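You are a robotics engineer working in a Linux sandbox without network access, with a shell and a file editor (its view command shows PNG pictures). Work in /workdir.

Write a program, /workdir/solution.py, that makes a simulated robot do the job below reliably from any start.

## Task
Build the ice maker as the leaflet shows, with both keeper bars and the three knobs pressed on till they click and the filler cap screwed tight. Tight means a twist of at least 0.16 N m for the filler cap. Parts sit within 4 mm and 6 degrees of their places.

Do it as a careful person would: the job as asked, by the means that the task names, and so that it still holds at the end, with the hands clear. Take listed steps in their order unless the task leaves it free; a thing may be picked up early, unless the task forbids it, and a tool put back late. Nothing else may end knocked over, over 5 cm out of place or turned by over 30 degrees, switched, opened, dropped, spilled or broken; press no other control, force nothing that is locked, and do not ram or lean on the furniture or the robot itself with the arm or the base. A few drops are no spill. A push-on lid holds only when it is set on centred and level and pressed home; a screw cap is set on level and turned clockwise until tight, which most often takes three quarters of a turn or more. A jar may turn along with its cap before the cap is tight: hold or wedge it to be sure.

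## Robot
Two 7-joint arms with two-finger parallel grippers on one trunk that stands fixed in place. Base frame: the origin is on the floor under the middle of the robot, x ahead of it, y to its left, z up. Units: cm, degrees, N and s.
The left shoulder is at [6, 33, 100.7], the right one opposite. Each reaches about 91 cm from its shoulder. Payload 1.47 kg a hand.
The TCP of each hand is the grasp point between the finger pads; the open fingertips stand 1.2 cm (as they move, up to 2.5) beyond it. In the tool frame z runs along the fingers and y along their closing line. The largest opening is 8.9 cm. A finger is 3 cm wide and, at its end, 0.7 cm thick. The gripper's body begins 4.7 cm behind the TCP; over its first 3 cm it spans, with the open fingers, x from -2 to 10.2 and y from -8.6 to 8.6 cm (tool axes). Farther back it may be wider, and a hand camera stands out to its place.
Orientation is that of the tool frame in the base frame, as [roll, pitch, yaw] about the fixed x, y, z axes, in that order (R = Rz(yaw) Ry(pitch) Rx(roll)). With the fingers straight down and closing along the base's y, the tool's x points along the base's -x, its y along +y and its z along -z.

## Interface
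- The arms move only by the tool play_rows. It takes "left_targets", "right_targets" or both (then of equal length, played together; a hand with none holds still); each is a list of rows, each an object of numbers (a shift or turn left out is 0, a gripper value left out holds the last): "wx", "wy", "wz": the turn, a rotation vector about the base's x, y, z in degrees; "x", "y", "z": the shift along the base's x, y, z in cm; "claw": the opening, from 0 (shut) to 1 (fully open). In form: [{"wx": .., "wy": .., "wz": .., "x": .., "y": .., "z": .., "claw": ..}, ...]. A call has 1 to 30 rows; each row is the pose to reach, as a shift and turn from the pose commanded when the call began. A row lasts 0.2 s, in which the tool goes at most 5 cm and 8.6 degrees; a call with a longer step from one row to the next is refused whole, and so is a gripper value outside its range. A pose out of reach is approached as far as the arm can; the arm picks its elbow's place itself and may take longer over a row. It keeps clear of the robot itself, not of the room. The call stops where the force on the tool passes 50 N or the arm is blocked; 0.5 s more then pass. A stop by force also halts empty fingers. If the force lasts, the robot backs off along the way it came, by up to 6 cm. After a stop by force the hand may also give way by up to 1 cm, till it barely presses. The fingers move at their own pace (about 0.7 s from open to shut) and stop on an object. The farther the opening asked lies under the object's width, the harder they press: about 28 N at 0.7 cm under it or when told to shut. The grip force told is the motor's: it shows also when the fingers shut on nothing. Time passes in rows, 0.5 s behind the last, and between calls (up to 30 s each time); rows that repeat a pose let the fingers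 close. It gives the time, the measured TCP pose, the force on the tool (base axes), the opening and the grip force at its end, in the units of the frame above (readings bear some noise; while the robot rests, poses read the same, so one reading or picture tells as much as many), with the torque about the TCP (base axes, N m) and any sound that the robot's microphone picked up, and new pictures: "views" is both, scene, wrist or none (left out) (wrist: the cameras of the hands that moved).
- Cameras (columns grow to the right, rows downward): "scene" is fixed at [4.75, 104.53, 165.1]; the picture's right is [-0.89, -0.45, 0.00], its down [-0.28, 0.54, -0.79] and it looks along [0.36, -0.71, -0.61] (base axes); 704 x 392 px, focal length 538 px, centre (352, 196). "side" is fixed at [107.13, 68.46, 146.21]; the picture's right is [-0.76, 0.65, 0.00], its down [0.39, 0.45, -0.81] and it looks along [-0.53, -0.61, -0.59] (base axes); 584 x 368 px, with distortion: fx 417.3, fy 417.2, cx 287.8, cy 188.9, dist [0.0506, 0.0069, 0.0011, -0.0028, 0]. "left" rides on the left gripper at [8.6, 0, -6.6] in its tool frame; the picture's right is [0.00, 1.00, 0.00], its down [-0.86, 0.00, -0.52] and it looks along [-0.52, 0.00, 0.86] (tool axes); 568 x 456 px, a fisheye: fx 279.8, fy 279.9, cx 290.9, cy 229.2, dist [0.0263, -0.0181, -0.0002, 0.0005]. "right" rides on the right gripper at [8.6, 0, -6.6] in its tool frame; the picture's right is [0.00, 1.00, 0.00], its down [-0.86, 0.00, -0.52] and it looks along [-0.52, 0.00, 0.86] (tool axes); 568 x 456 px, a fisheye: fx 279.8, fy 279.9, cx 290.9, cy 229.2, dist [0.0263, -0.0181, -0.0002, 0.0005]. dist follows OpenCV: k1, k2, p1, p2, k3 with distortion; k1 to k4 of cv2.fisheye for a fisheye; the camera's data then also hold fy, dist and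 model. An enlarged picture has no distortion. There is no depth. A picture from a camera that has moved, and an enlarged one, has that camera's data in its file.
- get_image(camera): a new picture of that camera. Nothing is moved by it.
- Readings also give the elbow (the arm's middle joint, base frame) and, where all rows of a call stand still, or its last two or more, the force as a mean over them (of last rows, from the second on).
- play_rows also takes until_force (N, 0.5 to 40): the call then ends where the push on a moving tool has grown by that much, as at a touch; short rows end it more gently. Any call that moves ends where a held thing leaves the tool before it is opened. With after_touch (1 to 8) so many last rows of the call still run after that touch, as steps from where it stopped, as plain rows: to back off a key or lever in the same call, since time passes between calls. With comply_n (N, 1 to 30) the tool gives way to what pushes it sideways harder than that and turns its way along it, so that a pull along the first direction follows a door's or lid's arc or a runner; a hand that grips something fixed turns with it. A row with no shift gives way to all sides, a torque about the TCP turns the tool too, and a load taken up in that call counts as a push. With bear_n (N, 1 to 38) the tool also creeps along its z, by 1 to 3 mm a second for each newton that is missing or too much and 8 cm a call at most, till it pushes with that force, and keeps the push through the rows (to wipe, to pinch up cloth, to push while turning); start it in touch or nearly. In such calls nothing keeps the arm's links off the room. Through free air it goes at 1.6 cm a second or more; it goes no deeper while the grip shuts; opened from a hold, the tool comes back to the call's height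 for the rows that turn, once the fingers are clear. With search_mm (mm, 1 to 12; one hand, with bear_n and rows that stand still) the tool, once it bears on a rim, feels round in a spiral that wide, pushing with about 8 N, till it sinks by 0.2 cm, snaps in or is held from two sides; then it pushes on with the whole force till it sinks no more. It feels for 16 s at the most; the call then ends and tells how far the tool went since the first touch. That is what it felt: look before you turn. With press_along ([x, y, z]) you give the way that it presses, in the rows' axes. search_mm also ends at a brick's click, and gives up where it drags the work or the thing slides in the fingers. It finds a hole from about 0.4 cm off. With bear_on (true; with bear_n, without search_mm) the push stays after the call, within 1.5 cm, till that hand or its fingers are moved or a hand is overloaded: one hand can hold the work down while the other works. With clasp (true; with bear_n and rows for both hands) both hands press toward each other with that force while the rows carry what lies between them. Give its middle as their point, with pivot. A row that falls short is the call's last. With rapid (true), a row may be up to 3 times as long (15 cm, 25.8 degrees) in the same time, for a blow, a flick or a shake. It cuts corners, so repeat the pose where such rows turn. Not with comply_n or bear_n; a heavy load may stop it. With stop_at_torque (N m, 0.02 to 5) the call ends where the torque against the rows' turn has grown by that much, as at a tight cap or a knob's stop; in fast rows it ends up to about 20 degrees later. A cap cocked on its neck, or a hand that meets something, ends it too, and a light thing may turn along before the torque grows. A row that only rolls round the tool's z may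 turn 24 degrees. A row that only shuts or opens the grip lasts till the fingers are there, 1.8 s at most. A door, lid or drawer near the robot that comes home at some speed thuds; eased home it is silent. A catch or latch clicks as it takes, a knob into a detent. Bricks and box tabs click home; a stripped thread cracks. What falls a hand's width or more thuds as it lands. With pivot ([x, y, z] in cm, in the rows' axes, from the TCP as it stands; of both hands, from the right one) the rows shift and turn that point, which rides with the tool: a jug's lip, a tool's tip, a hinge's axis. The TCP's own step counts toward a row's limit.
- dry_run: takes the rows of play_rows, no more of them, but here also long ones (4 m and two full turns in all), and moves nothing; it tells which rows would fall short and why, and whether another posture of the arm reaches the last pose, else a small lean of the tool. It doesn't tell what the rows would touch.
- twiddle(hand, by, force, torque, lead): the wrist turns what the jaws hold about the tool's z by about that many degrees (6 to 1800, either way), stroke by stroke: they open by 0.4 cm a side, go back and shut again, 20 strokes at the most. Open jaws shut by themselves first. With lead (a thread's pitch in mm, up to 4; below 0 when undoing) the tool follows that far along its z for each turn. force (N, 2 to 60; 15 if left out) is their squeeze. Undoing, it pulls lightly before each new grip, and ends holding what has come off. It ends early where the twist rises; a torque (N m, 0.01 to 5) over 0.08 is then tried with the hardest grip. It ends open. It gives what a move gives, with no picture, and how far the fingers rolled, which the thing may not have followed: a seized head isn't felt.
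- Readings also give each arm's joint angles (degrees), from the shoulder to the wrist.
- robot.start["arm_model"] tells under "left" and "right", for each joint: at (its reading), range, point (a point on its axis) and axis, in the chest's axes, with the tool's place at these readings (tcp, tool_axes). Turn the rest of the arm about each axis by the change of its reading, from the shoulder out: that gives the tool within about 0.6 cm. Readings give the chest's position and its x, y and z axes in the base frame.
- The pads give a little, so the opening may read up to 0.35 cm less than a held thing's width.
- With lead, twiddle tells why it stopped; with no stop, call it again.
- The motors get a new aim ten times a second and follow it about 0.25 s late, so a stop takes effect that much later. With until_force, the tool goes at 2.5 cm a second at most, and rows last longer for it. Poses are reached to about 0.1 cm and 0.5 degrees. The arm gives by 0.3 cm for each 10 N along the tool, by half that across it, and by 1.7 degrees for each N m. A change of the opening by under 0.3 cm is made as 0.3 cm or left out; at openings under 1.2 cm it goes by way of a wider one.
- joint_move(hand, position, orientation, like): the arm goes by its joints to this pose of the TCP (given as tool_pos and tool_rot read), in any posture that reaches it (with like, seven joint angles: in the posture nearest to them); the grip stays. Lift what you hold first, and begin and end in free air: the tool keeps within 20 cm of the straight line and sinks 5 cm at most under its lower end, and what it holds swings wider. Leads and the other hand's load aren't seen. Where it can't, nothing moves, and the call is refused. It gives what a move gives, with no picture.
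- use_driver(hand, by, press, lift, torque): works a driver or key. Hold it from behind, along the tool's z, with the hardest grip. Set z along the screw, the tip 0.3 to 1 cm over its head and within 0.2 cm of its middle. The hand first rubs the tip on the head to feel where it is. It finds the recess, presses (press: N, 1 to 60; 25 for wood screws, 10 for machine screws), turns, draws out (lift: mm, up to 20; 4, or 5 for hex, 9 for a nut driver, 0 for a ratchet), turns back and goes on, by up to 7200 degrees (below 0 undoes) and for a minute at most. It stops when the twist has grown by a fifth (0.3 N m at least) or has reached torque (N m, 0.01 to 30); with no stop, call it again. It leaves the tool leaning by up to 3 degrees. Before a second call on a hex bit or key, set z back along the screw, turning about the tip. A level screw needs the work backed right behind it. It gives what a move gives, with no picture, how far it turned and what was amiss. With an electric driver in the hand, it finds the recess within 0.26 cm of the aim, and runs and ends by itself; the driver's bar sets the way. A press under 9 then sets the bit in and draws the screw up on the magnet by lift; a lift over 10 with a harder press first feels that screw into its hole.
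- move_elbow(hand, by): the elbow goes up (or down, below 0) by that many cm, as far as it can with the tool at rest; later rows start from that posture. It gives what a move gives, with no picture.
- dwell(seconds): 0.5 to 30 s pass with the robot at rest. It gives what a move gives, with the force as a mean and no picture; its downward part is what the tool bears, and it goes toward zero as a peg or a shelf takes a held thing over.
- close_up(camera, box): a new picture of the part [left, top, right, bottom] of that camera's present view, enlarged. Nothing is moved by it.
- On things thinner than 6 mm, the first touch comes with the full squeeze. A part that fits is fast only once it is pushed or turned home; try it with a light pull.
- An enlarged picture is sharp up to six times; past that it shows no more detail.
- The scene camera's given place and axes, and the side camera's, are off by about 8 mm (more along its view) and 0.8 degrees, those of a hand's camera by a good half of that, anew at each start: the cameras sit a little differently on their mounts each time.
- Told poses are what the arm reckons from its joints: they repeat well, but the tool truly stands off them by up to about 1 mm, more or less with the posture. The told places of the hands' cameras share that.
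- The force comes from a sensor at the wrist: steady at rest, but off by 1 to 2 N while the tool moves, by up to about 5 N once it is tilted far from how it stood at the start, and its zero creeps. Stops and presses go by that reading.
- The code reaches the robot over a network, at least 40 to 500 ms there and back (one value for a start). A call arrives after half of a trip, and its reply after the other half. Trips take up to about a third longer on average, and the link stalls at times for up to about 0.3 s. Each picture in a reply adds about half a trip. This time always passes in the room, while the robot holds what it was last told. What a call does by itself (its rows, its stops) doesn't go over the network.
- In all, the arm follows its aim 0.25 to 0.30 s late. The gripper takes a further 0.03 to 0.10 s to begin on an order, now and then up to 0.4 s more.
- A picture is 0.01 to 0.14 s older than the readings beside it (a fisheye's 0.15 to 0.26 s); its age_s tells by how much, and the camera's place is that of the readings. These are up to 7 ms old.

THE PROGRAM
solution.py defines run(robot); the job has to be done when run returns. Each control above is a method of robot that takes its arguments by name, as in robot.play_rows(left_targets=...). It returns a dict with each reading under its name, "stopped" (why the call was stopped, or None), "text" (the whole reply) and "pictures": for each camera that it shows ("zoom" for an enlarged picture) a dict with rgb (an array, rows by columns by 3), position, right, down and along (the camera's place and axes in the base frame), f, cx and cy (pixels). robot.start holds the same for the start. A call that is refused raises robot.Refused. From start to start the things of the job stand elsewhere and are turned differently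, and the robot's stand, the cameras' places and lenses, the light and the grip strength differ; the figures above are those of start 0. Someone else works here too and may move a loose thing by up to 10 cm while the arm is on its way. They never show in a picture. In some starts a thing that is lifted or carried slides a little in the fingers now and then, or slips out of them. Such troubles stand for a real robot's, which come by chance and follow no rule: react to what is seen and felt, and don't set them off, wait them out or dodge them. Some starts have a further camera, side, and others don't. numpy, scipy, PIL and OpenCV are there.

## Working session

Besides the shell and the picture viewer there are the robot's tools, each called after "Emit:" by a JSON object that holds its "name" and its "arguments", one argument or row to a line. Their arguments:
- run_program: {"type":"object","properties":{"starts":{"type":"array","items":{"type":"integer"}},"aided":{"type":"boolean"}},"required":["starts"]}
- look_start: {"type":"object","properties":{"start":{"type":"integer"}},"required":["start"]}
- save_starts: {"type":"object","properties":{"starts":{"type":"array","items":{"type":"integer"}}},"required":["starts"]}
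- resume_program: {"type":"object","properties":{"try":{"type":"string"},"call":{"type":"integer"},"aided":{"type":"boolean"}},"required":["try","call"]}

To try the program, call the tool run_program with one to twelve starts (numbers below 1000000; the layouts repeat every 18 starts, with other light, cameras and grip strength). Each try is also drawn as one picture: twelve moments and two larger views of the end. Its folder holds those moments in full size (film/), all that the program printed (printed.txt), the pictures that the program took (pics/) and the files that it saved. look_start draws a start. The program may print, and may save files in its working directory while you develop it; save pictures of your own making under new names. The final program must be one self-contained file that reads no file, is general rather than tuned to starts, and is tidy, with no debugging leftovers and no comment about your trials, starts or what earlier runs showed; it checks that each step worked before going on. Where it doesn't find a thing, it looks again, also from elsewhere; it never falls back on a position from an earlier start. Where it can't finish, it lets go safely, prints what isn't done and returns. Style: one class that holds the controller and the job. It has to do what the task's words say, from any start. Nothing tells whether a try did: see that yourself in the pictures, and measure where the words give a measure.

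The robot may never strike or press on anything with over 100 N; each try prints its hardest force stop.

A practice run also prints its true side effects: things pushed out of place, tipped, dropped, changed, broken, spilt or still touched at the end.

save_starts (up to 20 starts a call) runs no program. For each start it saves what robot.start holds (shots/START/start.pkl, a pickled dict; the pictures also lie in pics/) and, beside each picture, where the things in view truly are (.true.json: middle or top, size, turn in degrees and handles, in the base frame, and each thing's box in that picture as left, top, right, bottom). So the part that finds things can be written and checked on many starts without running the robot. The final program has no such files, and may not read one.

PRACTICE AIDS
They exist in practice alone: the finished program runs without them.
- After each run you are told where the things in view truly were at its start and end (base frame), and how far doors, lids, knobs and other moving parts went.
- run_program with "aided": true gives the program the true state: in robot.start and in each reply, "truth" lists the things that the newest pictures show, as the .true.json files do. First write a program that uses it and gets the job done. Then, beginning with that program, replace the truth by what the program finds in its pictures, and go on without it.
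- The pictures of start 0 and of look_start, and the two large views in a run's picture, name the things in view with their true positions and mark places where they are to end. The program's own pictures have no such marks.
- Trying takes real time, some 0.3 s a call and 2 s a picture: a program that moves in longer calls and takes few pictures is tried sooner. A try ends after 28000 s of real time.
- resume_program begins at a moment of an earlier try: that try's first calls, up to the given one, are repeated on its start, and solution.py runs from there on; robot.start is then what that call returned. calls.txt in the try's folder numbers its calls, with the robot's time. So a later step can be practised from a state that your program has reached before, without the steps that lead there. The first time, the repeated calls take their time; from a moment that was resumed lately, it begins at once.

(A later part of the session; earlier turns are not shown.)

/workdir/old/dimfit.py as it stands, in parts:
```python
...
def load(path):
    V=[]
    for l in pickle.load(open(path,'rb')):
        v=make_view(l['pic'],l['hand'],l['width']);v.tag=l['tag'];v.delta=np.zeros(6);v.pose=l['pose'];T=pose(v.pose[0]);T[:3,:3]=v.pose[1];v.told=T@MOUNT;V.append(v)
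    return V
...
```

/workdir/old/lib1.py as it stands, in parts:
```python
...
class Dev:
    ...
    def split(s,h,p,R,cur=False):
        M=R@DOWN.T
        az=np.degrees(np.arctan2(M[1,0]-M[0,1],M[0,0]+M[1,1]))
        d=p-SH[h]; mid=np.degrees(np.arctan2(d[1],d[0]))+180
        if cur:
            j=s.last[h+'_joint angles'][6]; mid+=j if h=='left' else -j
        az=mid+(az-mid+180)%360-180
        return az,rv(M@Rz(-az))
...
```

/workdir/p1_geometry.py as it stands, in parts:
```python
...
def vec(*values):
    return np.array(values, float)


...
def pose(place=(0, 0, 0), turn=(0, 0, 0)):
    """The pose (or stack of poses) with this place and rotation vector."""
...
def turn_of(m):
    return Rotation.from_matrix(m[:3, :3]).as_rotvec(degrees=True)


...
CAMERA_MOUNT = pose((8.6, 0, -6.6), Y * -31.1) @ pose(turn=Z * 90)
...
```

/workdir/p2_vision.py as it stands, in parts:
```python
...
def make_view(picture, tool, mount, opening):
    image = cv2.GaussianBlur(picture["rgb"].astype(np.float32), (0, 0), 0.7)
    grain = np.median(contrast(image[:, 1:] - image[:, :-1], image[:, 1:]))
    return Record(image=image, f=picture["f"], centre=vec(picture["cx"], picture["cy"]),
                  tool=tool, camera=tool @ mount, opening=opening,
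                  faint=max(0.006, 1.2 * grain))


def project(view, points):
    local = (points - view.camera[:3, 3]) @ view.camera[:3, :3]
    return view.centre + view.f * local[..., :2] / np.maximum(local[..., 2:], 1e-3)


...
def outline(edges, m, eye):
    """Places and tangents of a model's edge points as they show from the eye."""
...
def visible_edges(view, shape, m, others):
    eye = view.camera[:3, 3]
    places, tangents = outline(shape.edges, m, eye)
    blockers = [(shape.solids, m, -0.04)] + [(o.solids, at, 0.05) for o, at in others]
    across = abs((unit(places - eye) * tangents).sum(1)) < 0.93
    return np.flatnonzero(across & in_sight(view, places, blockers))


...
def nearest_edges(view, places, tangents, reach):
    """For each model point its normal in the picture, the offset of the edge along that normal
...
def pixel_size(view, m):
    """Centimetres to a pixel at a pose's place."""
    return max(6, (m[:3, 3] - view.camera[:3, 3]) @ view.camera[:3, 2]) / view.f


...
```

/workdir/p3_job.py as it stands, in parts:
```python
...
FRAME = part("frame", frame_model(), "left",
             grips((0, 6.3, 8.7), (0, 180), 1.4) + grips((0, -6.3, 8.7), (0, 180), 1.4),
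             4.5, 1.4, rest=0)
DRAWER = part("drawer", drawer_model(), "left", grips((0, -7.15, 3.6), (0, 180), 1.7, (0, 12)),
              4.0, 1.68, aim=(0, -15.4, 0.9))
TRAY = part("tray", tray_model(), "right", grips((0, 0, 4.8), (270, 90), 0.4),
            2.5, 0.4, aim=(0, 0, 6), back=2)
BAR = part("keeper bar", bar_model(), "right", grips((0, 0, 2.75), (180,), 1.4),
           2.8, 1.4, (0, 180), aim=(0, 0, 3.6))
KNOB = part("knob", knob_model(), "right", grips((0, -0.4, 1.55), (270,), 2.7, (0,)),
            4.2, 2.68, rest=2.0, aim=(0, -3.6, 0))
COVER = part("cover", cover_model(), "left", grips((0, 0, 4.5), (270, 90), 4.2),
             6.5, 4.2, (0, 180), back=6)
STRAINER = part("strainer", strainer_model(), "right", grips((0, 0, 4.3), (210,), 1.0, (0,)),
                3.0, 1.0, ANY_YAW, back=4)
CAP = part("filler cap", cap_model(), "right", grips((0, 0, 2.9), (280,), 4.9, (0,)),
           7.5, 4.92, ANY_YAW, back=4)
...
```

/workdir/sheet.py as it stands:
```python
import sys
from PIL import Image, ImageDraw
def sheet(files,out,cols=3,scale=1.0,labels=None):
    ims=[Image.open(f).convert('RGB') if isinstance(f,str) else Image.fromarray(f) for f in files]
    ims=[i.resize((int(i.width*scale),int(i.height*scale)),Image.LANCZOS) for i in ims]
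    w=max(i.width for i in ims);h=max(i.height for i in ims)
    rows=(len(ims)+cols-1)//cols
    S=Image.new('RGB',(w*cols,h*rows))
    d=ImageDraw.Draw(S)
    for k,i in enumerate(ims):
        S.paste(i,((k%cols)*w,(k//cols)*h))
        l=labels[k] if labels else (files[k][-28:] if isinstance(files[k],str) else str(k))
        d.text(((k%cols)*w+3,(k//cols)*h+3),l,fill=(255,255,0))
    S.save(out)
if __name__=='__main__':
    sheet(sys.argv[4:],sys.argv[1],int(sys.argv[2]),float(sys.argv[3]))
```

```bash
cd /workdir; grep -v "^   c[0-9]" runs/015_start1/printed.txt | sed -n '28,200p' | cut -c1-200
```

```text
> examine drawer [40.8, 43.8, 74.5, 98] [39.6, 8.8, 75.4, -90]
    truth#9 [('drawer', [41.3, 43.6, 77.0], 98.0, 0)]
    fit#9 drawer at [40.72, 43.5, 74.89] [0.3, 1.2, 98.1] moved [-0.03, -0.26, 0.43] [-0.6, 1.2, 0.3] a0.88 n637 t1.00 k0.39 s1.16
    truth#10 [('drawer', [41.3, 43.6, 77.0], 98.0, 0)]
  spot#10 drawer [([40.6, 43.5, 74.8], 98, 1.24)]
> examine drawer [40.6, 43.5, 74.8, 98] [39.6, 8.8, 75.4, -90]
    truth#11 [('drawer', [41.3, 43.6, 77.0], 98.0, 0)]
    fit#11 drawer at [40.7, 43.48, 74.87] [0.3, 1.0, 98.1] moved [0.14, -0.02, 0.1] [-0.4, 0.7, 0.3] a0.84 n650 t1.00 k0.29 s1.12
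    truth#12 [('drawer', [41.3, 43.6, 77.0], 98.0, 0)]
  spot#12 drawer [([40.6, 43.5, 74.7], 98, 1.18)]
> examine drawer [40.6, 43.5, 74.7, 98] [39.6, 8.8, 75.4, -90]
    truth#13 [('drawer', [41.3, 43.6, 77.0], 98.0, 0)]
    fit#13 drawer at [40.72, 43.53, 74.91] [0.3, 1.1, 98.1] moved [0.15, 0.02, 0.21] [-0.5, 0.7, 0.3] a0.84 n644 t1.00 k0.4 s1.12
> aim [0.0, 0.0, 0.5, 0]
    truth#14 []
    fit#14 drawer at [39.49, 8.95, 75.38] [0.3, 1.0, -89.9] moved [0.01, 0.1, -0.06] [1.0, 0.6, 0.1] a0.58 n352 t0.67 k0.55 s0.76
    fit#14 drawer at [39.42, 8.97, 75.48] [-0.2, 1.7, -90.1] moved [-0.05, 0.12, 0.04] [1.1, 1.4, -0.1] a0.65 n351 t0.69 k0.45 s0.83
  HELD [-0.09, -7.07, 3.51] [178.9, 0.3, 1.6]
    fit#14 asm at [54.66, 8.21, 74.11] [-0.1, 0.1, -89.3] moved [-0.3, -0.62, 0.09] [0.0, 0.1, 0.7] a0.99 n92 t1.00 kNone s1.15
    truth#15 []
    fit#15 drawer at [39.25, 7.98, 75.42] [-0.4, 0.4, -89.6] moved [-0.03, 0.0, 0.01] [0.1, 0.5, -0.1] a0.72 n352 t0.52 k0.45 s0.86
    fit#15 drawer at [39.25, 7.98, 75.42] [-0.4, 0.4, -89.6] moved [-0.03, 0.0, 0.02] [0.0, 0.5, -0.1] a0.73 n351 t0.52 k0.45 s0.86
  HELD [-0.1, -7.04, 3.5] [178.4, 0.5, 1.7]
    fit#15 asm at [54.94, 8.2, 74.0] [0.0, -0.0, -89.8] moved [0.28, -0.01, -0.02] [0.0, -0.0, -0.4] a0.44 n95 t1.00 kNone s0.70
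drawer: the frame is not where it was
> recover 
> aim [0.0, 0.0, 0.5, 0]
    truth#16 []
    fit#16 drawer at [39.29, 8.09, 75.52] [-0.0, -0.2, -89.1] moved [-0.0, -0.0, -0.01] [0.0, 0.1, 0.0] a0.72 n348 t0.41 k0.41 s0.83
    fit#16 drawer at [39.28, 8.09, 75.53] [-0.1, -0.3, -89.1] moved [-0.01, -0.0, -0.0] [-0.0, 0.1, 0.0] a0.73 n347 t0.42 k0.41 s0.83
  HELD [-0.09, -7.03, 3.51] [178.3, 0.4, 1.7]
    fit#16 asm at [54.97, 8.45, 74.02] [0.0, 0.0, -88.3] moved [0.31, 0.24, -0.01] [0.0, -0.0, 1.1] a0.61 n97 t1.00 kNone s0.85
> push_drawer_home
    truth#17 [('frame', [56.6, 8.5, 80.0], -89.0, 0), ('drawer', [44.7, 8.0, 76.5], -88.0, 3)]
    fit#17 asm at [56.65, 8.4, 73.98] [-0.1, 0.1, -89.4] moved [1.68, -0.05, -0.04] [0.0, 0.1, -1.2] a0.82 n949 t1.00 kNone s1.09
    fit#17 drawer at [57.9, 8.35, 74.68] [-1.6, 2.0, -88.8] moved [1.25, -0.05, 0.16] [0.2, 2.3, 0.7] a0.41 n283 t1.00 k0.0 s0.68
    fit#17 drawer at [56.57, 8.29, 74.53] [1.1, -0.5, -88.2] moved [2.42, -0.08, 0.01] [0.4, -1.0, 1.2] a0.57 n359 t0.00 k0.29 s0.50
    fit#17 drawer at [53.16, 8.23, 74.49] [-0.0, -0.1, -89.0] moved [1.5, -0.11, -0.03] [-0.1, -0.0, 0.4] a0.41 n532 t0.00 k0.0 s0.38
    fit#17 drawer at [45.68, 8.04, 74.38] [3.2, -3.3, -88.2] moved [-3.47, -0.28, -0.14] [-0.0, -4.1, 1.2] a0.84 n498 t1.00 k0.24 s1.00
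    fit#17 drawer at [45.34, 8.03, 74.32] [2.2, -2.2, -88.2] moved [-1.31, -0.27, -0.2] [0.0, -2.8, 1.2] a0.79 n499 t1.00 k0.52 s1.04
    truth#18 [('frame', [57.0, 8.5, 80.0], -89.0, 0), ('drawer', [56.3, 8.5, 76.7], -89.0, 0)]
    fit#18 asm at [57.1, 8.43, 74.0] [-0.0, 0.0, -89.4] moved [0.45, 0.03, -0.02] [-0.0, 0.0, 0.1] a0.90 n975 t1.00 kNone s1.19
    fit#18 drawer at [56.92, 8.41, 74.65] [-1.0, 0.8, -89.4] moved [-0.18, -0.02, 0.13] [-0.1, 1.1, -0.0] a0.65 n294 t1.00 k0.55 s0.93
    fit#18 drawer at [56.68, 8.37, 74.71] [0.3, -0.7, -89.7] moved [2.08, -0.03, 0.19] [-0.3, -0.7, -0.4] a0.57 n479 t1.00 k0.62 s0.81
    fit#18 drawer at [53.67, 8.36, 74.77] [-1.8, 2.3, -89.3] moved [1.56, -0.02, 0.25] [0.3, 2.6, 0.0] a0.45 n564 t0.00 k0.24 s0.41
    fit#18 drawer at [47.74, 7.97, 73.82] [0.4, 0.6, -90.3] moved [-1.86, -0.38, -0.7] [0.6, 0.1, -0.9] a0.33 n511 t0.00 k0.28 s0.21
    fit#18 drawer at [47.76, 7.91, 74.11] [-0.5, -0.1, -90.0] moved [0.65, -0.41, -0.41] [-0.4, 0.3, -0.7] a0.32 n554 t0.00 k0.36 s0.27
    truth#19 [('frame', [57.5, 8.5, 80.0], -89.0, 0), ('drawer', [56.8, 8.5, 76.7], -89.0, 0)]
    fit#19 asm at [57.5, 8.45, 73.98] [-0.0, 0.0, -89.5] moved [0.4, 0.02, -0.04] [-0.0, 0.0, -0.1] a0.91 n969 t1.00 kNone s1.20
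    fit#19 drawer at [57.46, 8.41, 74.64] [-0.1, -0.5, -89.7] moved [-0.04, -0.04, 0.12] [-0.3, -0.2, -0.2] a0.77 n370 t1.00 k0.9 s1.04
    fit#19 drawer at [57.25, 8.41, 74.64] [-0.6, 0.4, -89.6] moved [2.24, -0.02, 0.12] [-0.1, 0.7, -0.2] a0.61 n336 t1.00 k0.17 s0.85
    fit#19 drawer at [53.94, 8.36, 74.77] [-1.4, 2.0, -89.3] moved [1.44, -0.05, 0.25] [0.3, 2.2, 0.1] a0.48 n576 t0.00 k0.24 s0.44
    fit#19 drawer at [47.81, 7.96, 74.2] [-0.4, 1.0, -89.7] moved [-2.2, -0.42, -0.32] [0.4, 0.9, -0.2] a0.37 n483 t0.00 k0.28 s0.29
    fit#19 drawer at [47.8, 8.03, 74.33] [-0.8, 0.8, -89.7] moved [0.29, -0.33, -0.19] [-0.0, 1.0, -0.2] a0.34 n540 t0.00 k0.4 s0.31
> move_frame [43.5, 12.0, 74.0, 0]
> examine frame [57.5, 8.5, 74.0, -89] [43.5, 12.0, 74.0, 0]
    truth#20 [('frame', [57.5, 8.5, 80.0], -89.0, 0), ('drawer', [56.8, 8.5, 76.7], -89.0, 0)]
    fit#20 frame at [57.47, 8.57, 73.99] [-0.2, 0.2, -89.4] moved [-0.03, 0.12, -0.04] [-0.0, 0.2, 0.1] a0.83 n600 t1.00 kNone s1.11
  LOWER rest -0.01 rel [0.07, -0.07, -0.01]
> calibrate  
    truth#21 [('frame', [43.6, 12.0, 80.0], 0.0, 0), ('drawer', [43.6, 11.3, 76.7], 0.0, 0)]
    fit#21 frame at [43.59, 12.21, 74.06] [0.1, 0.3, -0.1] moved [0.09, 0.21, 0.03] [0.1, 0.3, -0.1] a0.96 n746 t1.00 kNone s1.24
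    truth#22 [('frame', [43.6, 12.0, 80.0], 0.0, 0), ('drawer', [43.6, 11.3, 76.7], 0.0, 0)]
    fit#22 frame at [43.86, 12.02, 74.09] [0.4, -0.1, -0.1] moved [0.36, 0.02, 0.07] [0.4, -0.1, -0.1] a0.96 n839 t1.00 kNone s1.24
    truth#23 [('frame', [43.6, 12.0, 80.0], 0.0, 0), ('drawer', [43.6, 11.3, 76.7], 0.0, 0)]
    fit#23 frame at [43.4, 11.9, 74.05] [-0.4, 0.0, -0.1] moved [-0.1, -0.1, 0.03] [-0.4, 0.0, -0.1] a0.98 n608 t1.00 kNone s1.26
    truth#24 [('frame', [43.6, 12.0, 80.0], 0.0, 0), ('drawer', [43.6, 11.3, 76.7], 0.0, 0)]
    fit#24 frame at [43.4, 11.98, 74.11] [-0.4, -0.1, -0.1] moved [-0.1, -0.02, 0.09] [-0.4, -0.1, -0.1] a0.87 n868 t1.00 kNone s1.16
  cal cost 14.5
  CAL right [0.195, 0.157, 0.066] [0.396, 0.06, -0.13] frame [43.627, 11.986, 74.01] 0.04
    truth#25 [('bar', [46.6, -18.0, 75.4], -90.0, 0)]
  spot#25 tray [([59.3, -18.0, 74.8], -90, 1.29), ([59.3, -26.9, 74.9], -90, 1.28), ([59.4, -9.2, 74.6], -90, 1.26)]
  spot#25 keeper bar [([46.6, -18.1, 74.9], 90, 1.26), ([42.3, -18.1, 74.9], 90, 1.23)]
  spot#25 knob [([36.1, -17.3, 75.7], -90, 1.11), ([36.1, -6.6, 76.1], 136, 1.04), ([36.6, -12.4, 76.4], 97, 0.93)]
  spot#25 strainer [([36.6, -23.0, 75.0], 0, 1.28)]
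  spot#25 filler cap [([35.1, -29.8, 75.0], 0, 1.09)]
> install tray [6.6, 0.0, 6.6, 0] 
> examine tray [59.4, -9.2, 74.6, -90] [50.2, 12.0, 86.6, 0]
    truth#26 [('tray', [58.1, -9.2, 76.5], -90.0, 90)]
    fit#26 tray at [59.33, -9.18, 74.89] [1.2, 0.8, -90.1] moved [-0.06, -0.02, 0.28] [1.3, -0.3, -0.0] a0.82 n418 t0.91 k1.0 s1.07
> aim [6.6, 0.0, 6.6, 0]
    truth#27 [('tray', [50.2, 8.9, 88.2], 0.0, 90)]
    fit#27 tray at [50.2, 10.03, 86.45] [0.7, -0.5, 0.1] moved [-0.02, 0.0, -0.08] [0.7, -0.3, -0.2] a0.77 n202 t1.00 kNone s1.03
    fit#27 tray at [50.2, 10.03, 86.45] [0.7, -0.4, 0.1] moved [-0.02, 0.0, -0.08] [0.7, -0.3, -0.2] a0.77 n202 t1.00 kNone s1.03
  HELD [0.02, 0.01, 4.89] [-127.0, -127.4, 1.2]
    fit#27 asm at [43.65, 12.04, 74.01] [0.1, -0.0, 0.0] moved [0.02, 0.06, 0.0] [0.1, -0.0, -0.0] a0.88 n421 t1.00 kNone s1.16
  LOWER rest 0.13 rel [6.61, 0.04, 6.68]
  BEAR False rel [6.63, 0.45, 6.55]
> check_seat tray [6.6, 0.0, 6.6, 0] [0.0, 0.0, 4.9, 90]
    truth#28 [('frame', [43.6, 12.3, 80.0], 1.0, 0), ('tray', [50.3, 11.3, 82.3], 1.0, 90)]
    fit#28 asm at [43.66, 12.33, 74.01] [-0.0, 0.0, 0.8] moved [0.01, 0.29, -0.0] [-0.0, 0.0, 0.8] a0.84 n860 t0.75 kNone s1.05
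    fit#28 tray at [50.28, 12.48, 80.54] [-0.3, -0.4, 0.8] moved [0.02, 0.06, -0.02] [-0.3, -0.4, -0.0] a0.92 n416 t1.00 k1.0 s1.20
> install tray [0.0, 0.0, 6.6, 0] 
> examine tray [59.3, -18.0, 74.8, -90] [43.7, 12.3, 86.6, 1]
    truth#29 [('tray', [58.1, -18.0, 76.5], -90.0, 90)]
    fit#29 tray at [59.32, -17.97, 74.85] [1.3, 0.8, -90.1] moved [-0.02, 0.07, 0.06] [1.4, -0.3, 0.1] a0.78 n418 t0.96 k1.0 s1.05
> aim [0.0, 0.0, 6.6, 0]
    truth#30 [('frame', [43.6, 12.3, 80.0], 1.0, 0), ('tray', [43.7, 9.2, 88.3], 1.0, 90)]
    fit#30 tray at [43.7, 10.39, 86.47] [1.8, -0.1, 0.3] moved [0.06, 0.1, -0.05] [1.5, -0.1, -0.4] a0.76 n200 t1.00 kNone s1.01
    fit#30 tray at [43.69, 10.38, 86.45] [1.9, 0.0, 0.3] moved [0.04, 0.09, -0.08] [1.6, 0.0, -0.4] a0.72 n200 t1.00 kNone s0.98
  HELD [0.06, 0.01, 4.85] [-126.5, -127.1, 1.6]
    fit#30 asm at [43.69, 12.34, 74.02] [0.1, 0.1, 0.8] moved [0.02, 0.01, 0.01] [0.1, 0.1, -0.0] a0.79 n826 t0.85 kNone s1.02
  LOWER rest 0.22 rel [-0.01, 0.08, 6.77]
  BEAR False rel [-0.1, 0.5, 6.54]
> check_seat tray [0.0, 0.0, 6.6, 0] [0.0, 0.0, 4.8, 90]
    truth#31 [('frame', [43.5, 12.7, 80.0], 1.0, 0), ('drawer', [43.5, 12.0, 76.7], 1.0, 0), ('tray', [50.1, 11.7, 82.3], 1.0, 90), ('tray', [43.6, 11.6, 82.3], 1.0, 90)]
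    fit#31 asm at [43.57, 12.69, 74.03] [0.0, -0.0, 0.8] moved [-0.11, 0.35, 0.02] [0.0, -0.0, 0.0] a0.72 n1252 t0.67 kNone s0.91
    fit#31 tray at [43.59, 12.78, 80.62] [0.5, -0.7, 0.7] moved [0.01, 0.09, 0.06] [0.5, -0.7, -0.0] a0.84 n417 t1.00 k0.85 s1.12
> install tray [-6.6, 0.0, 6.6, 0] 
> examine tray [59.3, -26.9, 74.9, -90] [37.0, 12.6, 86.6, 1]
    truth#32 [('tray', [58.2, -26.8, 76.5], -90.0, 90)]
    fit#32 tray at [59.35, -26.76, 74.91] [1.1, 0.8, -90.1] moved [0.04, 0.11, 0.05] [1.1, -0.2, -0.0] a0.78 n418 t0.99 k1.0 s1.06
> aim [-6.6, 0.0, 6.6, 0]
    truth#33 [('tray', [37.0, 9.4, 88.1], 1.0, 90)]
    fit#33 tray at [37.04, 10.69, 86.43] [2.0, -0.0, 0.4] moved [0.04, 0.09, -0.05] [1.9, -0.2, -0.3] a0.82 n204 t1.00 kNone s1.07
    fit#33 tray at [37.04, 10.69, 86.44] [2.0, -0.1, 0.4] moved [0.04, 0.1, -0.05] [1.9, -0.2, -0.3] a0.82 n205 t1.00 kNone s1.08
  HELD [0.17, -0.0, 4.82] [-126.1, -126.6, 2.5]
    fit#33 asm at [43.58, 12.75, 74.06] [0.0, 0.0, 1.0] moved [0.0, 0.07, 0.05] [0.0, 0.0, 0.3] a0.74 n904 t0.62 kNone s0.91
  LOWER rest 0.30 rel [-6.66, 0.05, 6.85]
  BEAR False rel [-6.61, 0.0, 6.62]
> check_seat tray [-6.6, 0.0, 6.6, 0] [0.0, 0.0, 4.8, 90]
    truth#34 [('frame', [43.6, 12.8, 80.0], 2.0, 0), ('tray', [43.6, 11.7, 82.3], 2.0, 90), ('tray', [37.0, 11.3, 82.3], 1.0, 90)]
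    fit#34 asm at [43.67, 12.65, 74.13] [0.1, -0.0, 1.3] moved [0.09, -0.1, 0.12] [0.1, -0.0, 0.3] a0.54 n1192 t0.67 kNone s0.69
    fit#34 tray at [37.02, 12.48, 80.6] [0.1, -0.4, 1.4] moved [0.04, -0.15, 0.05] [0.1, -0.4, 0.3] a0.75 n418 t1.00 k0.9 s1.03
> install keeper bar [0.0, 6.3, 9.2, 0] 
> examine keeper bar [46.6, -18.1, 74.9, 90] [43.5, 19.1, 86.8, 1]
    truth#35 [('bar', [46.6, -18.0, 75.4], -90.0, 0), ('bar', [42.4, -18.0, 75.4], -90.0, 0)]
    fit#35 keeper bar at [46.68, -17.92, 75.07] [-0.8, -2.5, 89.9] moved [0.06, 0.15, 0.14] [1.0, -2.4, 0.0] a0.98 n267 t1.00 k0.79 s1.24
> aim [0.0, 6.3, 9.2, 0]
    truth#36 [('tray', [43.6, 11.7, 82.3], 2.0, 90), ('bar', [43.4, 16.6, 87.2], -179.0, 2)]
    fit#36 keeper bar at [43.37, 16.61, 86.6] [-0.0, 1.0, 1.0] moved [-0.1, 0.01, -0.27] [0.2, 0.8, -0.2] a0.99 n102 t1.00 k1.0 s1.19
    fit#36 keeper bar at [43.37, 16.61, 86.59] [-0.0, 1.0, 1.0] moved [-0.1, 0.01, -0.27] [0.2, 0.8, -0.2] a0.99 n102 t1.00 k1.0 s1.20
  HELD [-0.14, 0.01, 2.98] [-179.8, -0.2, -1.2]
    fit#36 asm at [43.57, 12.76, 74.02] [-0.0, 0.1, 1.6] moved [-0.01, 0.0, 0.02] [-0.0, 0.1, 0.6] a0.76 n1166 t0.47 kNone s0.89
  LOWER rest 0.13 rel [0.07, 6.31, 9.33]
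  BEAR True rel [0.22, 6.5, 9.15]
keeper bar: the arm fell short
> recover 
> find_frame 
    truth#37 [('frame', [43.8, 13.0, 80.0], 2.0, 0), ('drawer', [43.9, 12.3, 76.7], 1.0, 0)]
> examine keeper bar [42.3, -18.1, 74.9, 90] [43.6, 19.3, 86.8, 2]
    truth#38 [('bar', [42.4, -18.0, 75.4], -90.0, 0), ('knob', [36.2, -17.4, 76.2], -90.0, 90)]
    fit#38 keeper bar at [42.47, -18.03, 74.83] [0.5, 0.4, 89.8] moved [0.18, 0.04, -0.12] [-0.4, -8.2, 0.0] a0.99 n235 t1.00 k1.0 s1.23
> aim [0.0, 6.3, 9.2, 0]
    truth#39 [('tray', [43.8, 11.9, 82.3], 2.0, 90), ('bar', [43.6, 19.3, 83.8], -178.0, 0), ('bar', [43.6, 16.7, 87.3], -179.0, 1)]
    fit#39 keeper bar at [43.63, 16.73, 86.74] [0.2, -0.3, 1.2] moved [-0.03, -0.02, -0.03] [0.2, -0.1, -0.3] a0.99 n100 t1.00 k1.0 s1.20
    fit#39 keeper bar at [43.63, 16.73, 86.74] [0.2, -0.3, 1.2] moved [-0.03, -0.02, -0.03] [0.2, -0.1, -0.3] a0.99 n100 t1.00 k1.0 s1.20
  HELD [-0.07, -0.01, 2.7] [-179.7, -0.2, 0.7]
    fit#39 asm at [43.77, 12.8, 74.02] [0.1, -0.1, 1.0] moved [0.0, -0.21, 0.01] [0.1, -0.1, -0.5] a0.60 n1079 t0.74 kNone s0.81
  LOWER rest 1.23 rel [-0.03, 6.35, 10.43]
keeper bar: the holes missed the pegs
> recover 
> put_back
> find_frame 
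    truth#40 [('frame', [43.8, 13.0, 80.0], 2.0, 0), ('drawer', [43.9, 12.3, 76.7], 1.0, 0)]
> examine keeper bar [42.5, -18.0, 74.8, 90] [43.6, 19.3, 86.8, 1]
    truth#41 [('bar', [42.6, -18.0, 75.4], -90.0, 0), ('knob', [36.2, -17.4, 76.2], -90.0, 90)]
    fit#41 keeper bar at [42.55, -17.94, 75.06] [3.5, 1.9, 90.1] moved [0.08, 0.09, 0.23] [0.9, 2.9, 0.3] a0.99 n269 t1.00 k0.83 s1.24
> aim [0.0, 6.3, 9.2, 0]
    truth#42 [('tray', [43.8, 11.9, 82.3], 2.0, 90), ('bar', [43.6, 19.3, 83.8], -178.0, 0), ('bar', [43.7, 16.7, 87.2], -179.0, 4)]
    fit#42 keeper bar at [43.65, 16.77, 86.6] [-0.1, 0.8, 1.3] moved [-0.07, 0.01, -0.22] [-0.1, 0.8, -0.2] a0.99 n101 t1.00 k1.0 s1.19
    fit#42 keeper bar at [43.65, 16.77, 86.6] [-0.1, 0.8, 1.3] moved [-0.07, 0.01, -0.22] [-0.1, 0.8, -0.2] a0.99 n101 t1.00 k1.0 s1.20
  HELD [-0.06, -0.02, 2.97] [180.0, 0.3, 1.3]
    fit#42 asm at [43.78, 12.79, 74.04] [0.1, -0.0, 1.3] moved [-0.02, -0.2, 0.03] [0.1, -0.0, -0.2] a0.61 n1101 t0.75 kNone s0.82
  LOWER rest 1.22 rel [0.05, 6.28, 10.42]
keeper bar: the holes missed the pegs
> recover 
> aim [0.0, 6.3, 9.2, 0]
    truth#43 [('tray', [43.8, 11.9, 82.3], 2.0, 90), ('bar', [43.6, 19.3, 83.8], -178.0, 0), ('bar', [43.7, 16.5, 87.4], -179.0, 3)]
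    fit#43 keeper bar at [43.71, 16.56, 86.78] [0.1, -0.1, 1.1] moved [0.0, -0.0, 0.0] [0.1, -0.0, -0.0] a0.99 n101 t1.00 k1.0 s1.20
    fit#43 keeper bar at [43.71, 16.56, 86.78] [0.2, -0.1, 1.1] moved [0.0, -0.0, 0.0] [0.1, -0.0, -0.0] a0.99 n101 t1.00 k1.0 s1.20
  HELD [-0.06, -0.02, 2.96] [-179.9, -0.4, -1.3]
    fit#43 asm at [43.78, 13.02, 74.05] [-0.0, 0.0, 1.6] moved [-0.0, 0.23, 0.04] [-0.0, 0.0, 0.3] a0.72 n1137 t0.60 kNone s0.89
```

```bash
cd /workdir; R=runs/015_start1; python sheet.py v/x.png 3 1 $R/f009.jpg $R/f016.jpg $R/f026.jpg $R/f027.jpg $R/f034.jpg $R/f039.jpg; grep -n "fell short" -B5 $R/printed.txt | cut -c1-230 | head -8; sed -n '/fit#16 asm/,/push_drawer/p' $R/printed.txt | cut -c1-190
```

```text
329-  LOWER rest 0.13 rel [0.07, 6.31, 9.33]
330-   c204 play_ r [43.68, 19.25, 86.14] [-179.6, -1.3, 1.8] F[-8.0, -6.1, 33.9] T[-0.22, 0.1, -0.09] w1.40 q[-86, -59, 114, 75, 53, 76, 26] e[-6, 113] t440 {'bear_n': 35} ['heard: snap']
331-  BEAR True rel [0.22, 6.5, 9.15]
332-   c205 play_ r [43.7, 19.27, 86.13] [-179.6, -1.4, 1.8] F[-0.5, 0.3, -0.1] T[-0.05, -0.08, -0.02] w2.81 q[-86, -59, 114, 76, 53, 76, 26] e[-6, 113] t442  
333-   c206 play_ r [43.41, 19.06, 87.66] [179.9, -0.6, 1.4] F[-0.3, 0.9, -0.2] T[-0.14, -0.04, -0.01] w2.81 q[-86, -58, 113, 74, 52, 78, 27] e[-6, 114] t444  
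334:keeper bar: the arm fell short
    fit#16 asm at [54.97, 8.45, 74.02] [0.0, 0.0, -88.3] moved [0.31, 0.24, -0.01] [0.0, -0.0, 1.1] a0.61 n97 t1.00 kNone s0.85
   c73 play_ l [33.44, 7.78, 78.0] [-178.2, -1.1, -88.0] F[0.0, 0.1, -1.1] T[-0.03, 0.1, 0.0] w1.68 q[113, 8, -67, 150, 16, 25, -57] e[25, 129] t147  
   c74 play_ l [33.45, 7.71, 78.11] [-178.2, -1.1, -88.0] F[-0.2, 0.2, -1.1] T[-0.04, 0.06, 0.0] w1.68 q[113, 8, -68, 150, 16, 25, -57] e[25, 129] t148  
   c75 play_ l [33.53, 7.78, 78.1] [-178.4, -1.1, -88.0] F[-0.2, 0.1, -1.1] T[-0.02, 0.06, 0.01] w1.68 q[113, 8, -67, 150, 16, 25, -57] e[25, 129] t149  
   c76 play_ l [38.32, 7.82, 77.97] [-178.1, -0.8, -87.9] F[-0.4, 0.5, 0.3] T[0.14, -0.08, 0.06] w1.68 q[97, 16, -56, 142, 27, 29, -69] e[21, 128] t152 {'until_force': 5} 
   c77 play_ l [38.38, 7.8, 77.9] [-178.0, -1.0, -87.7] F[0.0, 0.4, -0.2] T[0.09, -0.01, 0.04] w1.68 q[97, 16, -56, 142, 27, 29, -69] e[21, 128] t153 {'until_force': 3} ["stopped in row 3 (l
   c78 play_ l [38.34, 7.85, 77.89] [-178.4, -1.3, -88.2] F[0.0, 0.2, 0.0] T[-0.02, 0.01, 0.0] w4.00 q[96, 16, -55, 142, 27, 29, -70] e[21, 128] t155  
   c79 play_ l [38.16, 7.89, 81.88] [-178.4, -1.3, -88.2] F[0.0, 0.1, 0.0] T[-0.01, 0.0, 0.0] w4.00 q[107, 5, -69, 142, 9, 33, -57] e[26, 129] t156  
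> push_drawer_home
```

View /workdir/v/x.png

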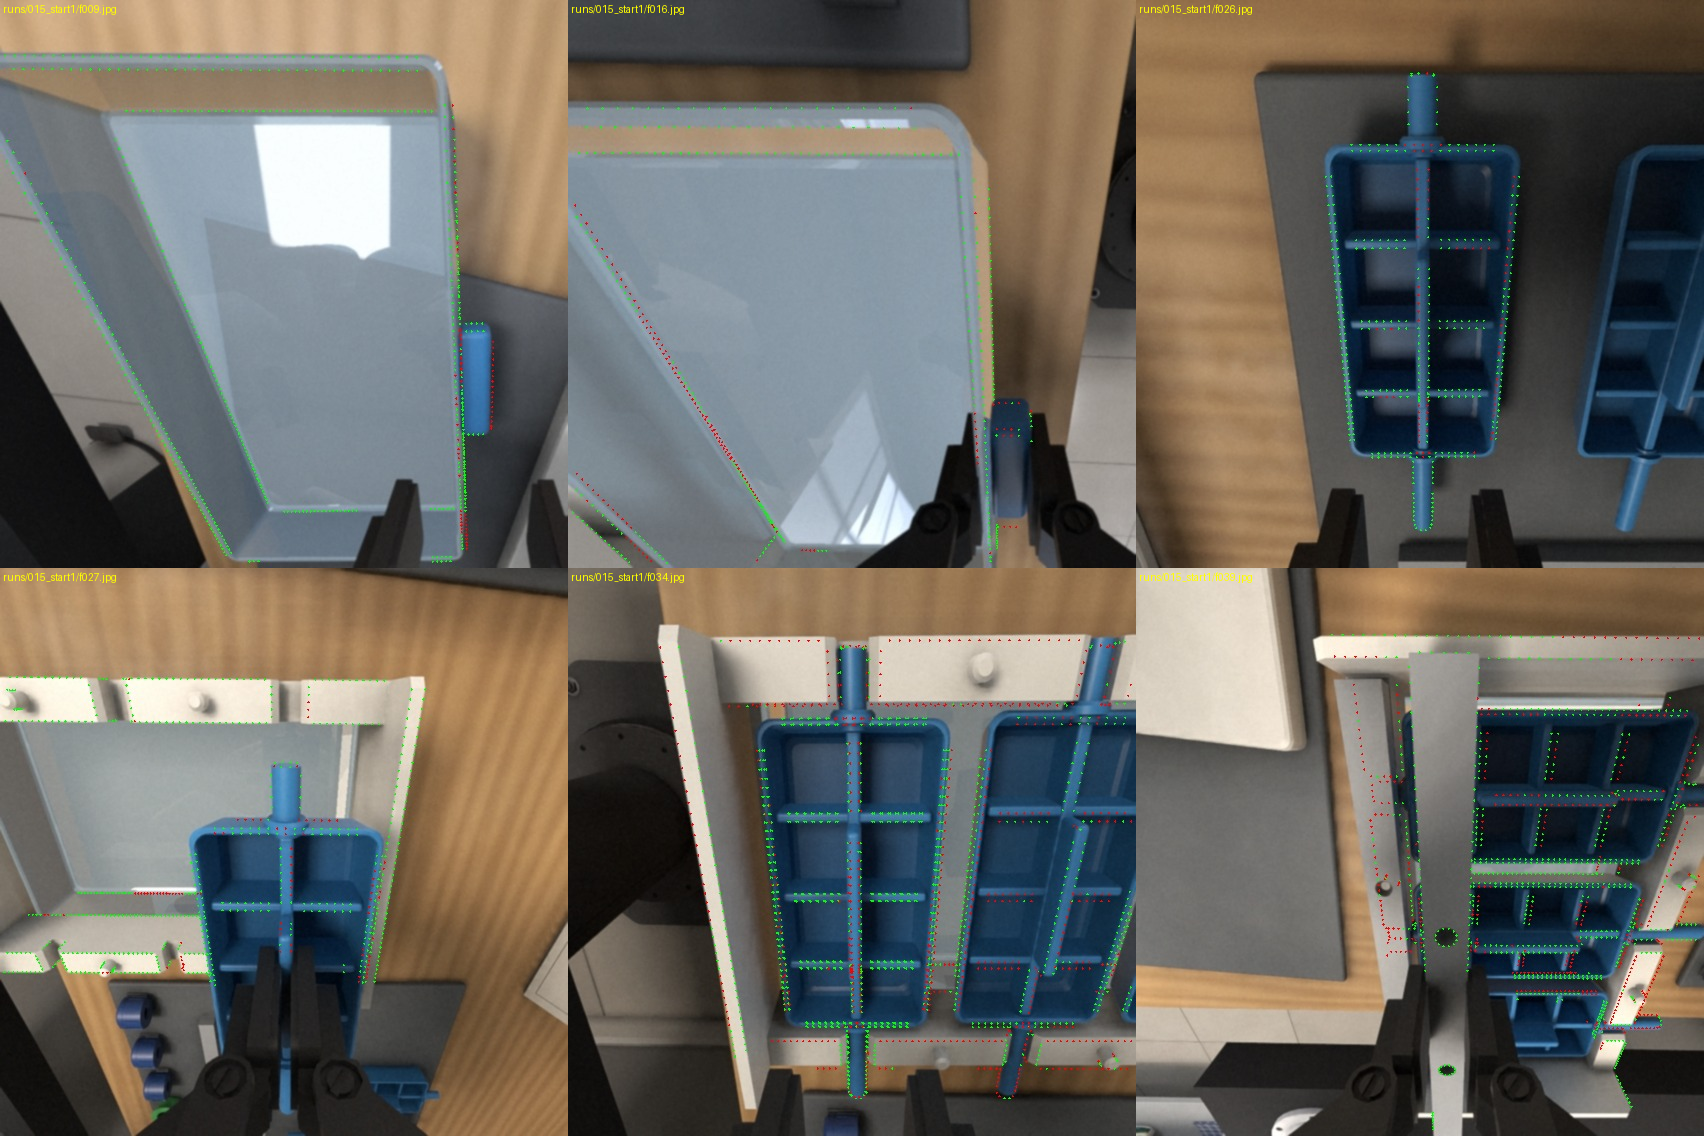

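```bash
cd /workdir; sed -n 333,339p runs/015_start1/printed.txt | cut -c1-170; grep -A3 "^bear" runs/010*/printed.txt | cut -c1-130 | sed -n 1,40p | grep -v "rel\|^--" | tail -22; grep -A4 "BEAR False" runs/015_start1/printed.txt | cut -c1-130 | head -5; grep -B1 "BEAR False" runs/015_start1/printed.txt | cut -c1-260 | head -1;  python - <<'E'
import json
for t in json.load(open('shots/0/pics/000_scene.true.json'))[:13]: print(t['name'],t['size'],t['foot_top_z'])
E
```

```text
   c206 play_ r [43.41, 19.06, 87.66] [179.9, -0.6, 1.4] F[-0.3, 0.9, -0.2] T[-0.14, -0.04, -0.01] w2.81 q[-86, -58, 113, 74, 52, 78, 27] e[-6, 114] t444  
keeper bar: the arm fell short
> recover 
   c207 play_ r [43.44, 19.06, 87.69] [179.9, -0.6, 1.4] F[-0.4, 0.5, 0.0] T[-0.07, -0.06, -0.01] w4.28 q[-86, -58, 113, 74, 52, 78, 27] e[-6, 114] t445  
> find_frame 
   c208 play_ r [43.43, 19.02, 98.04] [179.9, -0.6, 1.4] F[-0.5, 0.4, -0.5] T[-0.07, -0.08, -0.01] w4.28 q[-90, -53, 110, 62, 48, 91, 31] e[-8, 116] t446  
   c209 joint r [37.76, 12.71, 98.05] [-179.9, -19.8, -0.1] F[-0.2, 0.4, -0.2] T[-0.06, -0.05, -0.03] w4.28 q[-52, -27, 103, 107, 13, 53, 48] e[-18, 126] t448  
grip right [46.85, 17.57, 86.0] [-179.0, -0.4, -0.5] F [-0.3, 0.5, -0.4] T [-0.07, -0.05, 0.0] w 2.4 0.0 t 256.8 
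slide right [46.57, 17.3, 90.39] [-179.9, 0.2, -0.5] F [-0.1, 0.4, -0.5] T [-0.06, -0.03, 0.0] w 2.4 0.2 t 258.3 
bear right [47.05, 5.36, 85.95] [-180.0, 0.1, -0.3] F [-7.1, -9.4, 35.6] T [-0.3, 0.13, 0.02] w 1.4 27.5 t 285.1 ['heard: snap']
grip right [47.09, 5.4, 85.94] [-180.0, 0.1, -0.3] F [-0.2, 0.1, -0.4] T [-0.03, -0.03, 0.0] w 2.4 0.0 t 286.7 
slide right [46.79, 5.05, 90.87] [179.8, 0.5, -0.3] F [-0.1, 0.6, -0.4] T [-0.09, -0.02, -0.01] w 2.4 0.1 t 288.2 
bear12 right [53.87, 3.21, 83.97] [179.9, 0.6, 89.1] F [-0.8, -11.8, 5.0] T [-0.15, -0.08, 0.04] w 2.68 28.1 t 324.4 
 left [53.08, 21.49, 82.96] [179.8, 20.0, 90.1] F [-0.7, 8.8, 0.5] T [0.15, 0.02, 0.1] w 3.96 0.7 t 324.4 
bear20 right [54.05, 3.87, 84.0] [179.9, 0.9, 89.1] F [-1.5, -18.8, 7.3] T [-0.21, -0.11, 0.19] w 2.68 28.2 t 326.9 ['heard: snap'
 left [53.17, 21.99, 82.96] [179.9, 19.7, 90.5] F [-0.9, 15.7, 1.0] T [0.25, 0.01, 0.11] w 3.96 0.3 t 326.9 ['heard: snap']
grip right [53.98, 4.08, 83.85] [179.9, 0.4, 89.2] F [1.7, -13.6, 3.2] T [-0.12, -0.08, 0.1] w 4.12 0.0 t 328.0 
bear12 right [46.99, 1.35, 83.94] [179.9, 1.1, 89.4] F [-1.0, -11.6, 6.0] T [-0.12, -0.09, 0.02] w 2.68 28.1 t 360.4 
 left [47.04, 20.89, 82.95] [-179.9, 20.1, 89.9] F [-0.6, 8.0, 0.6] T [0.13, -0.04, 0.03] w 3.96 0.2 t 360.4 
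bear20 right [47.02, 2.95, 84.04] [-179.9, 1.5, 89.6] F [-2.3, -15.8, 9.8] T [-0.1, -0.05, 0.18] w 2.68 27.5 t 362.9 ['heard: snap
 left [47.1, 21.09, 82.98] [-179.9, 20.0, 90.0] F [0.0, 11.2, 0.9] T [0.18, 0.01, -0.02] w 3.96 0.4 t 362.9 ['heard: snap']
grip right [47.06, 3.24, 83.8] [179.9, 1.0, 89.4] F [1.4, -8.5, 2.5] T [0.0, -0.04, 0.08] w 4.15 0.2 t 364.1 
bear12 right [40.31, 1.26, 83.87] [-179.7, -0.5, 89.7] F [-2.5, -12.5, 6.8] T [-0.07, -0.04, 0.01] w 2.68 28.3 t 395.9 
 left [40.95, 20.82, 83.26] [179.8, 19.4, 89.8] F [-0.2, 9.1, 0.6] T [0.17, -0.1, -0.01] w 3.96 0.0 t 395.9 
bear20 right [40.37, 1.56, 83.91] [-179.6, -0.1, 89.4] F [-2.4, -19.8, 10.0] T [-0.15, -0.07, 0.02] w 2.68 27.9 t 398.4 
 left [41.0, 21.06, 83.26] [179.9, 19.2, 89.9] F [0.1, 15.0, 1.0] T [0.26, -0.07, -0.09] w 3.96 0.6 t 398.4 
bear28 right [40.43, 3.26, 83.88] [-179.7, 0.5, 89.4] F [-3.6, -25.0, 12.3] T [-0.41, -0.08, 0.22] w 2.68 27.5 t 400.9 ['heard: sn
 left [41.08, 21.33, 83.26] [179.9, 19.0, 89.9] F [0.4, 21.3, 1.5] T [0.37, -0.06, -0.18] w 4.0 0.6 t 400.9 ['heard: snap']
grip right [40.53, 3.46, 83.66] [-179.9, 0.1, 89.4] F [1.7, -18.3, 4.0] T [-0.21, -0.08, 0.1] w 4.2 0.1 t 402.2 
  BEAR False rel [6.63, 0.45, 6.55]
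   c147 play_ r [50.29, 12.49, 85.44] [-179.5, 0.4, 90.9] F[-0.2, 0.4, -0.1] T[-0.07, -0.03, 0.0] w2.48 q[65, 42, -27, 79, 20, 63,
   c148 play_ r [50.34, 12.34, 88.92] [-179.5, 0.4, 90.8] F[-0.3, 0.5, -0.7] T[-0.1, -0.05, 0.0] w2.48 q[65, 39, -28, 77, 19, 67, 
> check_seat tray [6.6, 0.0, 6.6, 0] [0.0, 0.0, 4.9, 90]
   c149 play_ r [50.34, 9.09, 92.46] [-179.6, 0.9, 90.3] F[-0.3, 0.5, -0.3] T[-0.08, -0.04, 0.0] w2.48 q[65, 33, -29, 81, 16, 69, 
   c146 play_ r [50.31, 12.51, 85.45] [-179.5, 0.4, 90.8] F[-2.0, 0.6, 7.7] T[-0.22, 0.02, 0.08] w0.40 q[65, 42, -28, 79, 20, 63, -56] e[-12, 119] t308 {'bear_n': 8, 'search_mm': 3} ['the right tool went since the first touch: [-0.01, 0.34, -0.06]']Traceback (most recent call last):
  File "<stdin>", line 2, in <module>
KeyError: slice(None, 13, None)
```

```bash
cd /workdir; cat > dev.py <<'E'
import pickle,time,sys
exec(open('/workdir/p1_geometry.py').read()+open('/workdir/p2_vision.py').read()+open('/workdir/p3_job.py').read())
np.set_printoptions(suppress=True,precision=3,linewidth=170)
P={p.name.split()[-1]:p for p in (FRAME,DRAWER,TRAY,BAR,KNOB,COVER,STRAINER,CAP)}
def overlay(view,items,others=(),k=1,r=.7):
    im=view.image.clip(0,255).astype(np.uint8).copy()
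    if k!=1: im=cv2.resize(view.rgb,None,fx=k,fy=k,interpolation=cv2.INTER_CUBIC)
    for sh,m in items:
        i=visible_edges(view,sh,m,others)
        if not len(i): continue
        Q,T=outline(sh.edges[i],m,view.camera[:3,3]);sl=max(1.1,.04/pixel_size(view,m));n,d,w=nearest_edges(view,Q,T,round(2*sl))
        for p,dd,ww in zip((project(view,Q)+.5)*k-.5,d,w): cv2.circle(im,(int(p[0]*16),int(p[1]*16)),int(16*r),(0,255,0) if abs(dd)<sl and ww>.08 else (255,0,0),-1,cv2.LINE_8,4)
    return im[...,::-1]
import glob
def views(run):
    V={}
    for l in pickle.load(open(glob.glob(f'/workdir/runs/{run}*')[0]+'/views.pkl','rb')):
        pic=dict(l['pic'],rgb=cv2.imdecode(l['pic']['rgb'],1));v=make_view(pic,l['tool'],l['mount'],l['opening']);v.rgb=pic['rgb']
        for k in 'n truth hand frame held built best mount'.split(): setattr(v,k,l[k])
        V[l['n']]=v
    return V
def oldviews(path,mounts=None):
    V=[]
    for l in pickle.load(open(path,'rb')):
        T=pose(l['pose'][0]);T[:3,:3]=l['pose'][1];m=CAMERA_MOUNT
        if mounts: m=m@pose(mounts[l['hand']][:3],mounts[l['hand']][3:])
        v=make_view(l['pic'],T,m,l['width']);v.truth=l['truth'];v.tag=l['tag'];v.hand=l['hand'];v.rgb=l['pic']['rgb'];V.append(v)
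    return V
M1={'left':vec(0.022,0.148,-0.414,0.045,0.345,-0.224),'right':vec(0.17,0.118,0.067,0.345,0.073,-0.244)}
def show(f): return '%s %s a%.2f n%d t%.2f k%s s%.2f'%(f.pose[:3,3].round(2),turn_of(f.pose).round(1),f.agreement,f.count,f.tint,None if f.key is None else round(f.key,2),f.score) if f else 'None'
def boost(im):
    lo,hi=np.percentile(im,(1,99));return (np.clip((im-lo)/(hi-lo),0,1)**.7*255).astype(np.uint8)
E
python - <<'E'
from dev import *
V=views('015')
a=overlay(V[26],[(TRAY.shape,pose((59.33,-9.2,74.8),Z*-90))],k=3,r=1)[180:1080,480:1230]
b=overlay(V[9],[(DRAWER.shape,pose((40.6,43.54,74.8),Z*98.07))],k=3,r=1)[500:1400,1000:1600]
c=cv2.resize(V[16].rgb[...,::-1],None,fx=3,fy=3,interpolation=cv2.INTER_CUBIC)[800:1700,1050:1500]
cv2.imwrite('v/x.png',np.hstack([boost(a),b,c]))
import json
d=json.load(open('shots/0/pics/000_scene.true.json'));d=d if isinstance(d,list) else [x for x in d.values() if isinstance(x,list)][0]
print({t['name']:(t['size'],t['foot_top_z']) for t in d})
E
```

```text
{'ice maker frame': ([21.2, 14.0, 12.0], [74.0, 86.0]), 'ice drawer': ([20.0, 14.6, 4.4], [74.8, 79.2]), 'ice tray': ([5.6, 3.5, 16.1], [74.8, 78.3]), 'ice maker cover': ([22.0, 14.8, 4.1], [74.8, 78.9]), 'water strainer': ([4.0, 4.0, 3.0], [73.7, 78.1]), 'keeper bar': ([20.0, 1.4, 1.2], [74.8, 76.0]), 'twist knob': ([2.7, 2.7, 2.2], [74.8, 77.5]), 'filler cap': ([5.0, 5.0, 3.1], [73.9, 78.2])}
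```

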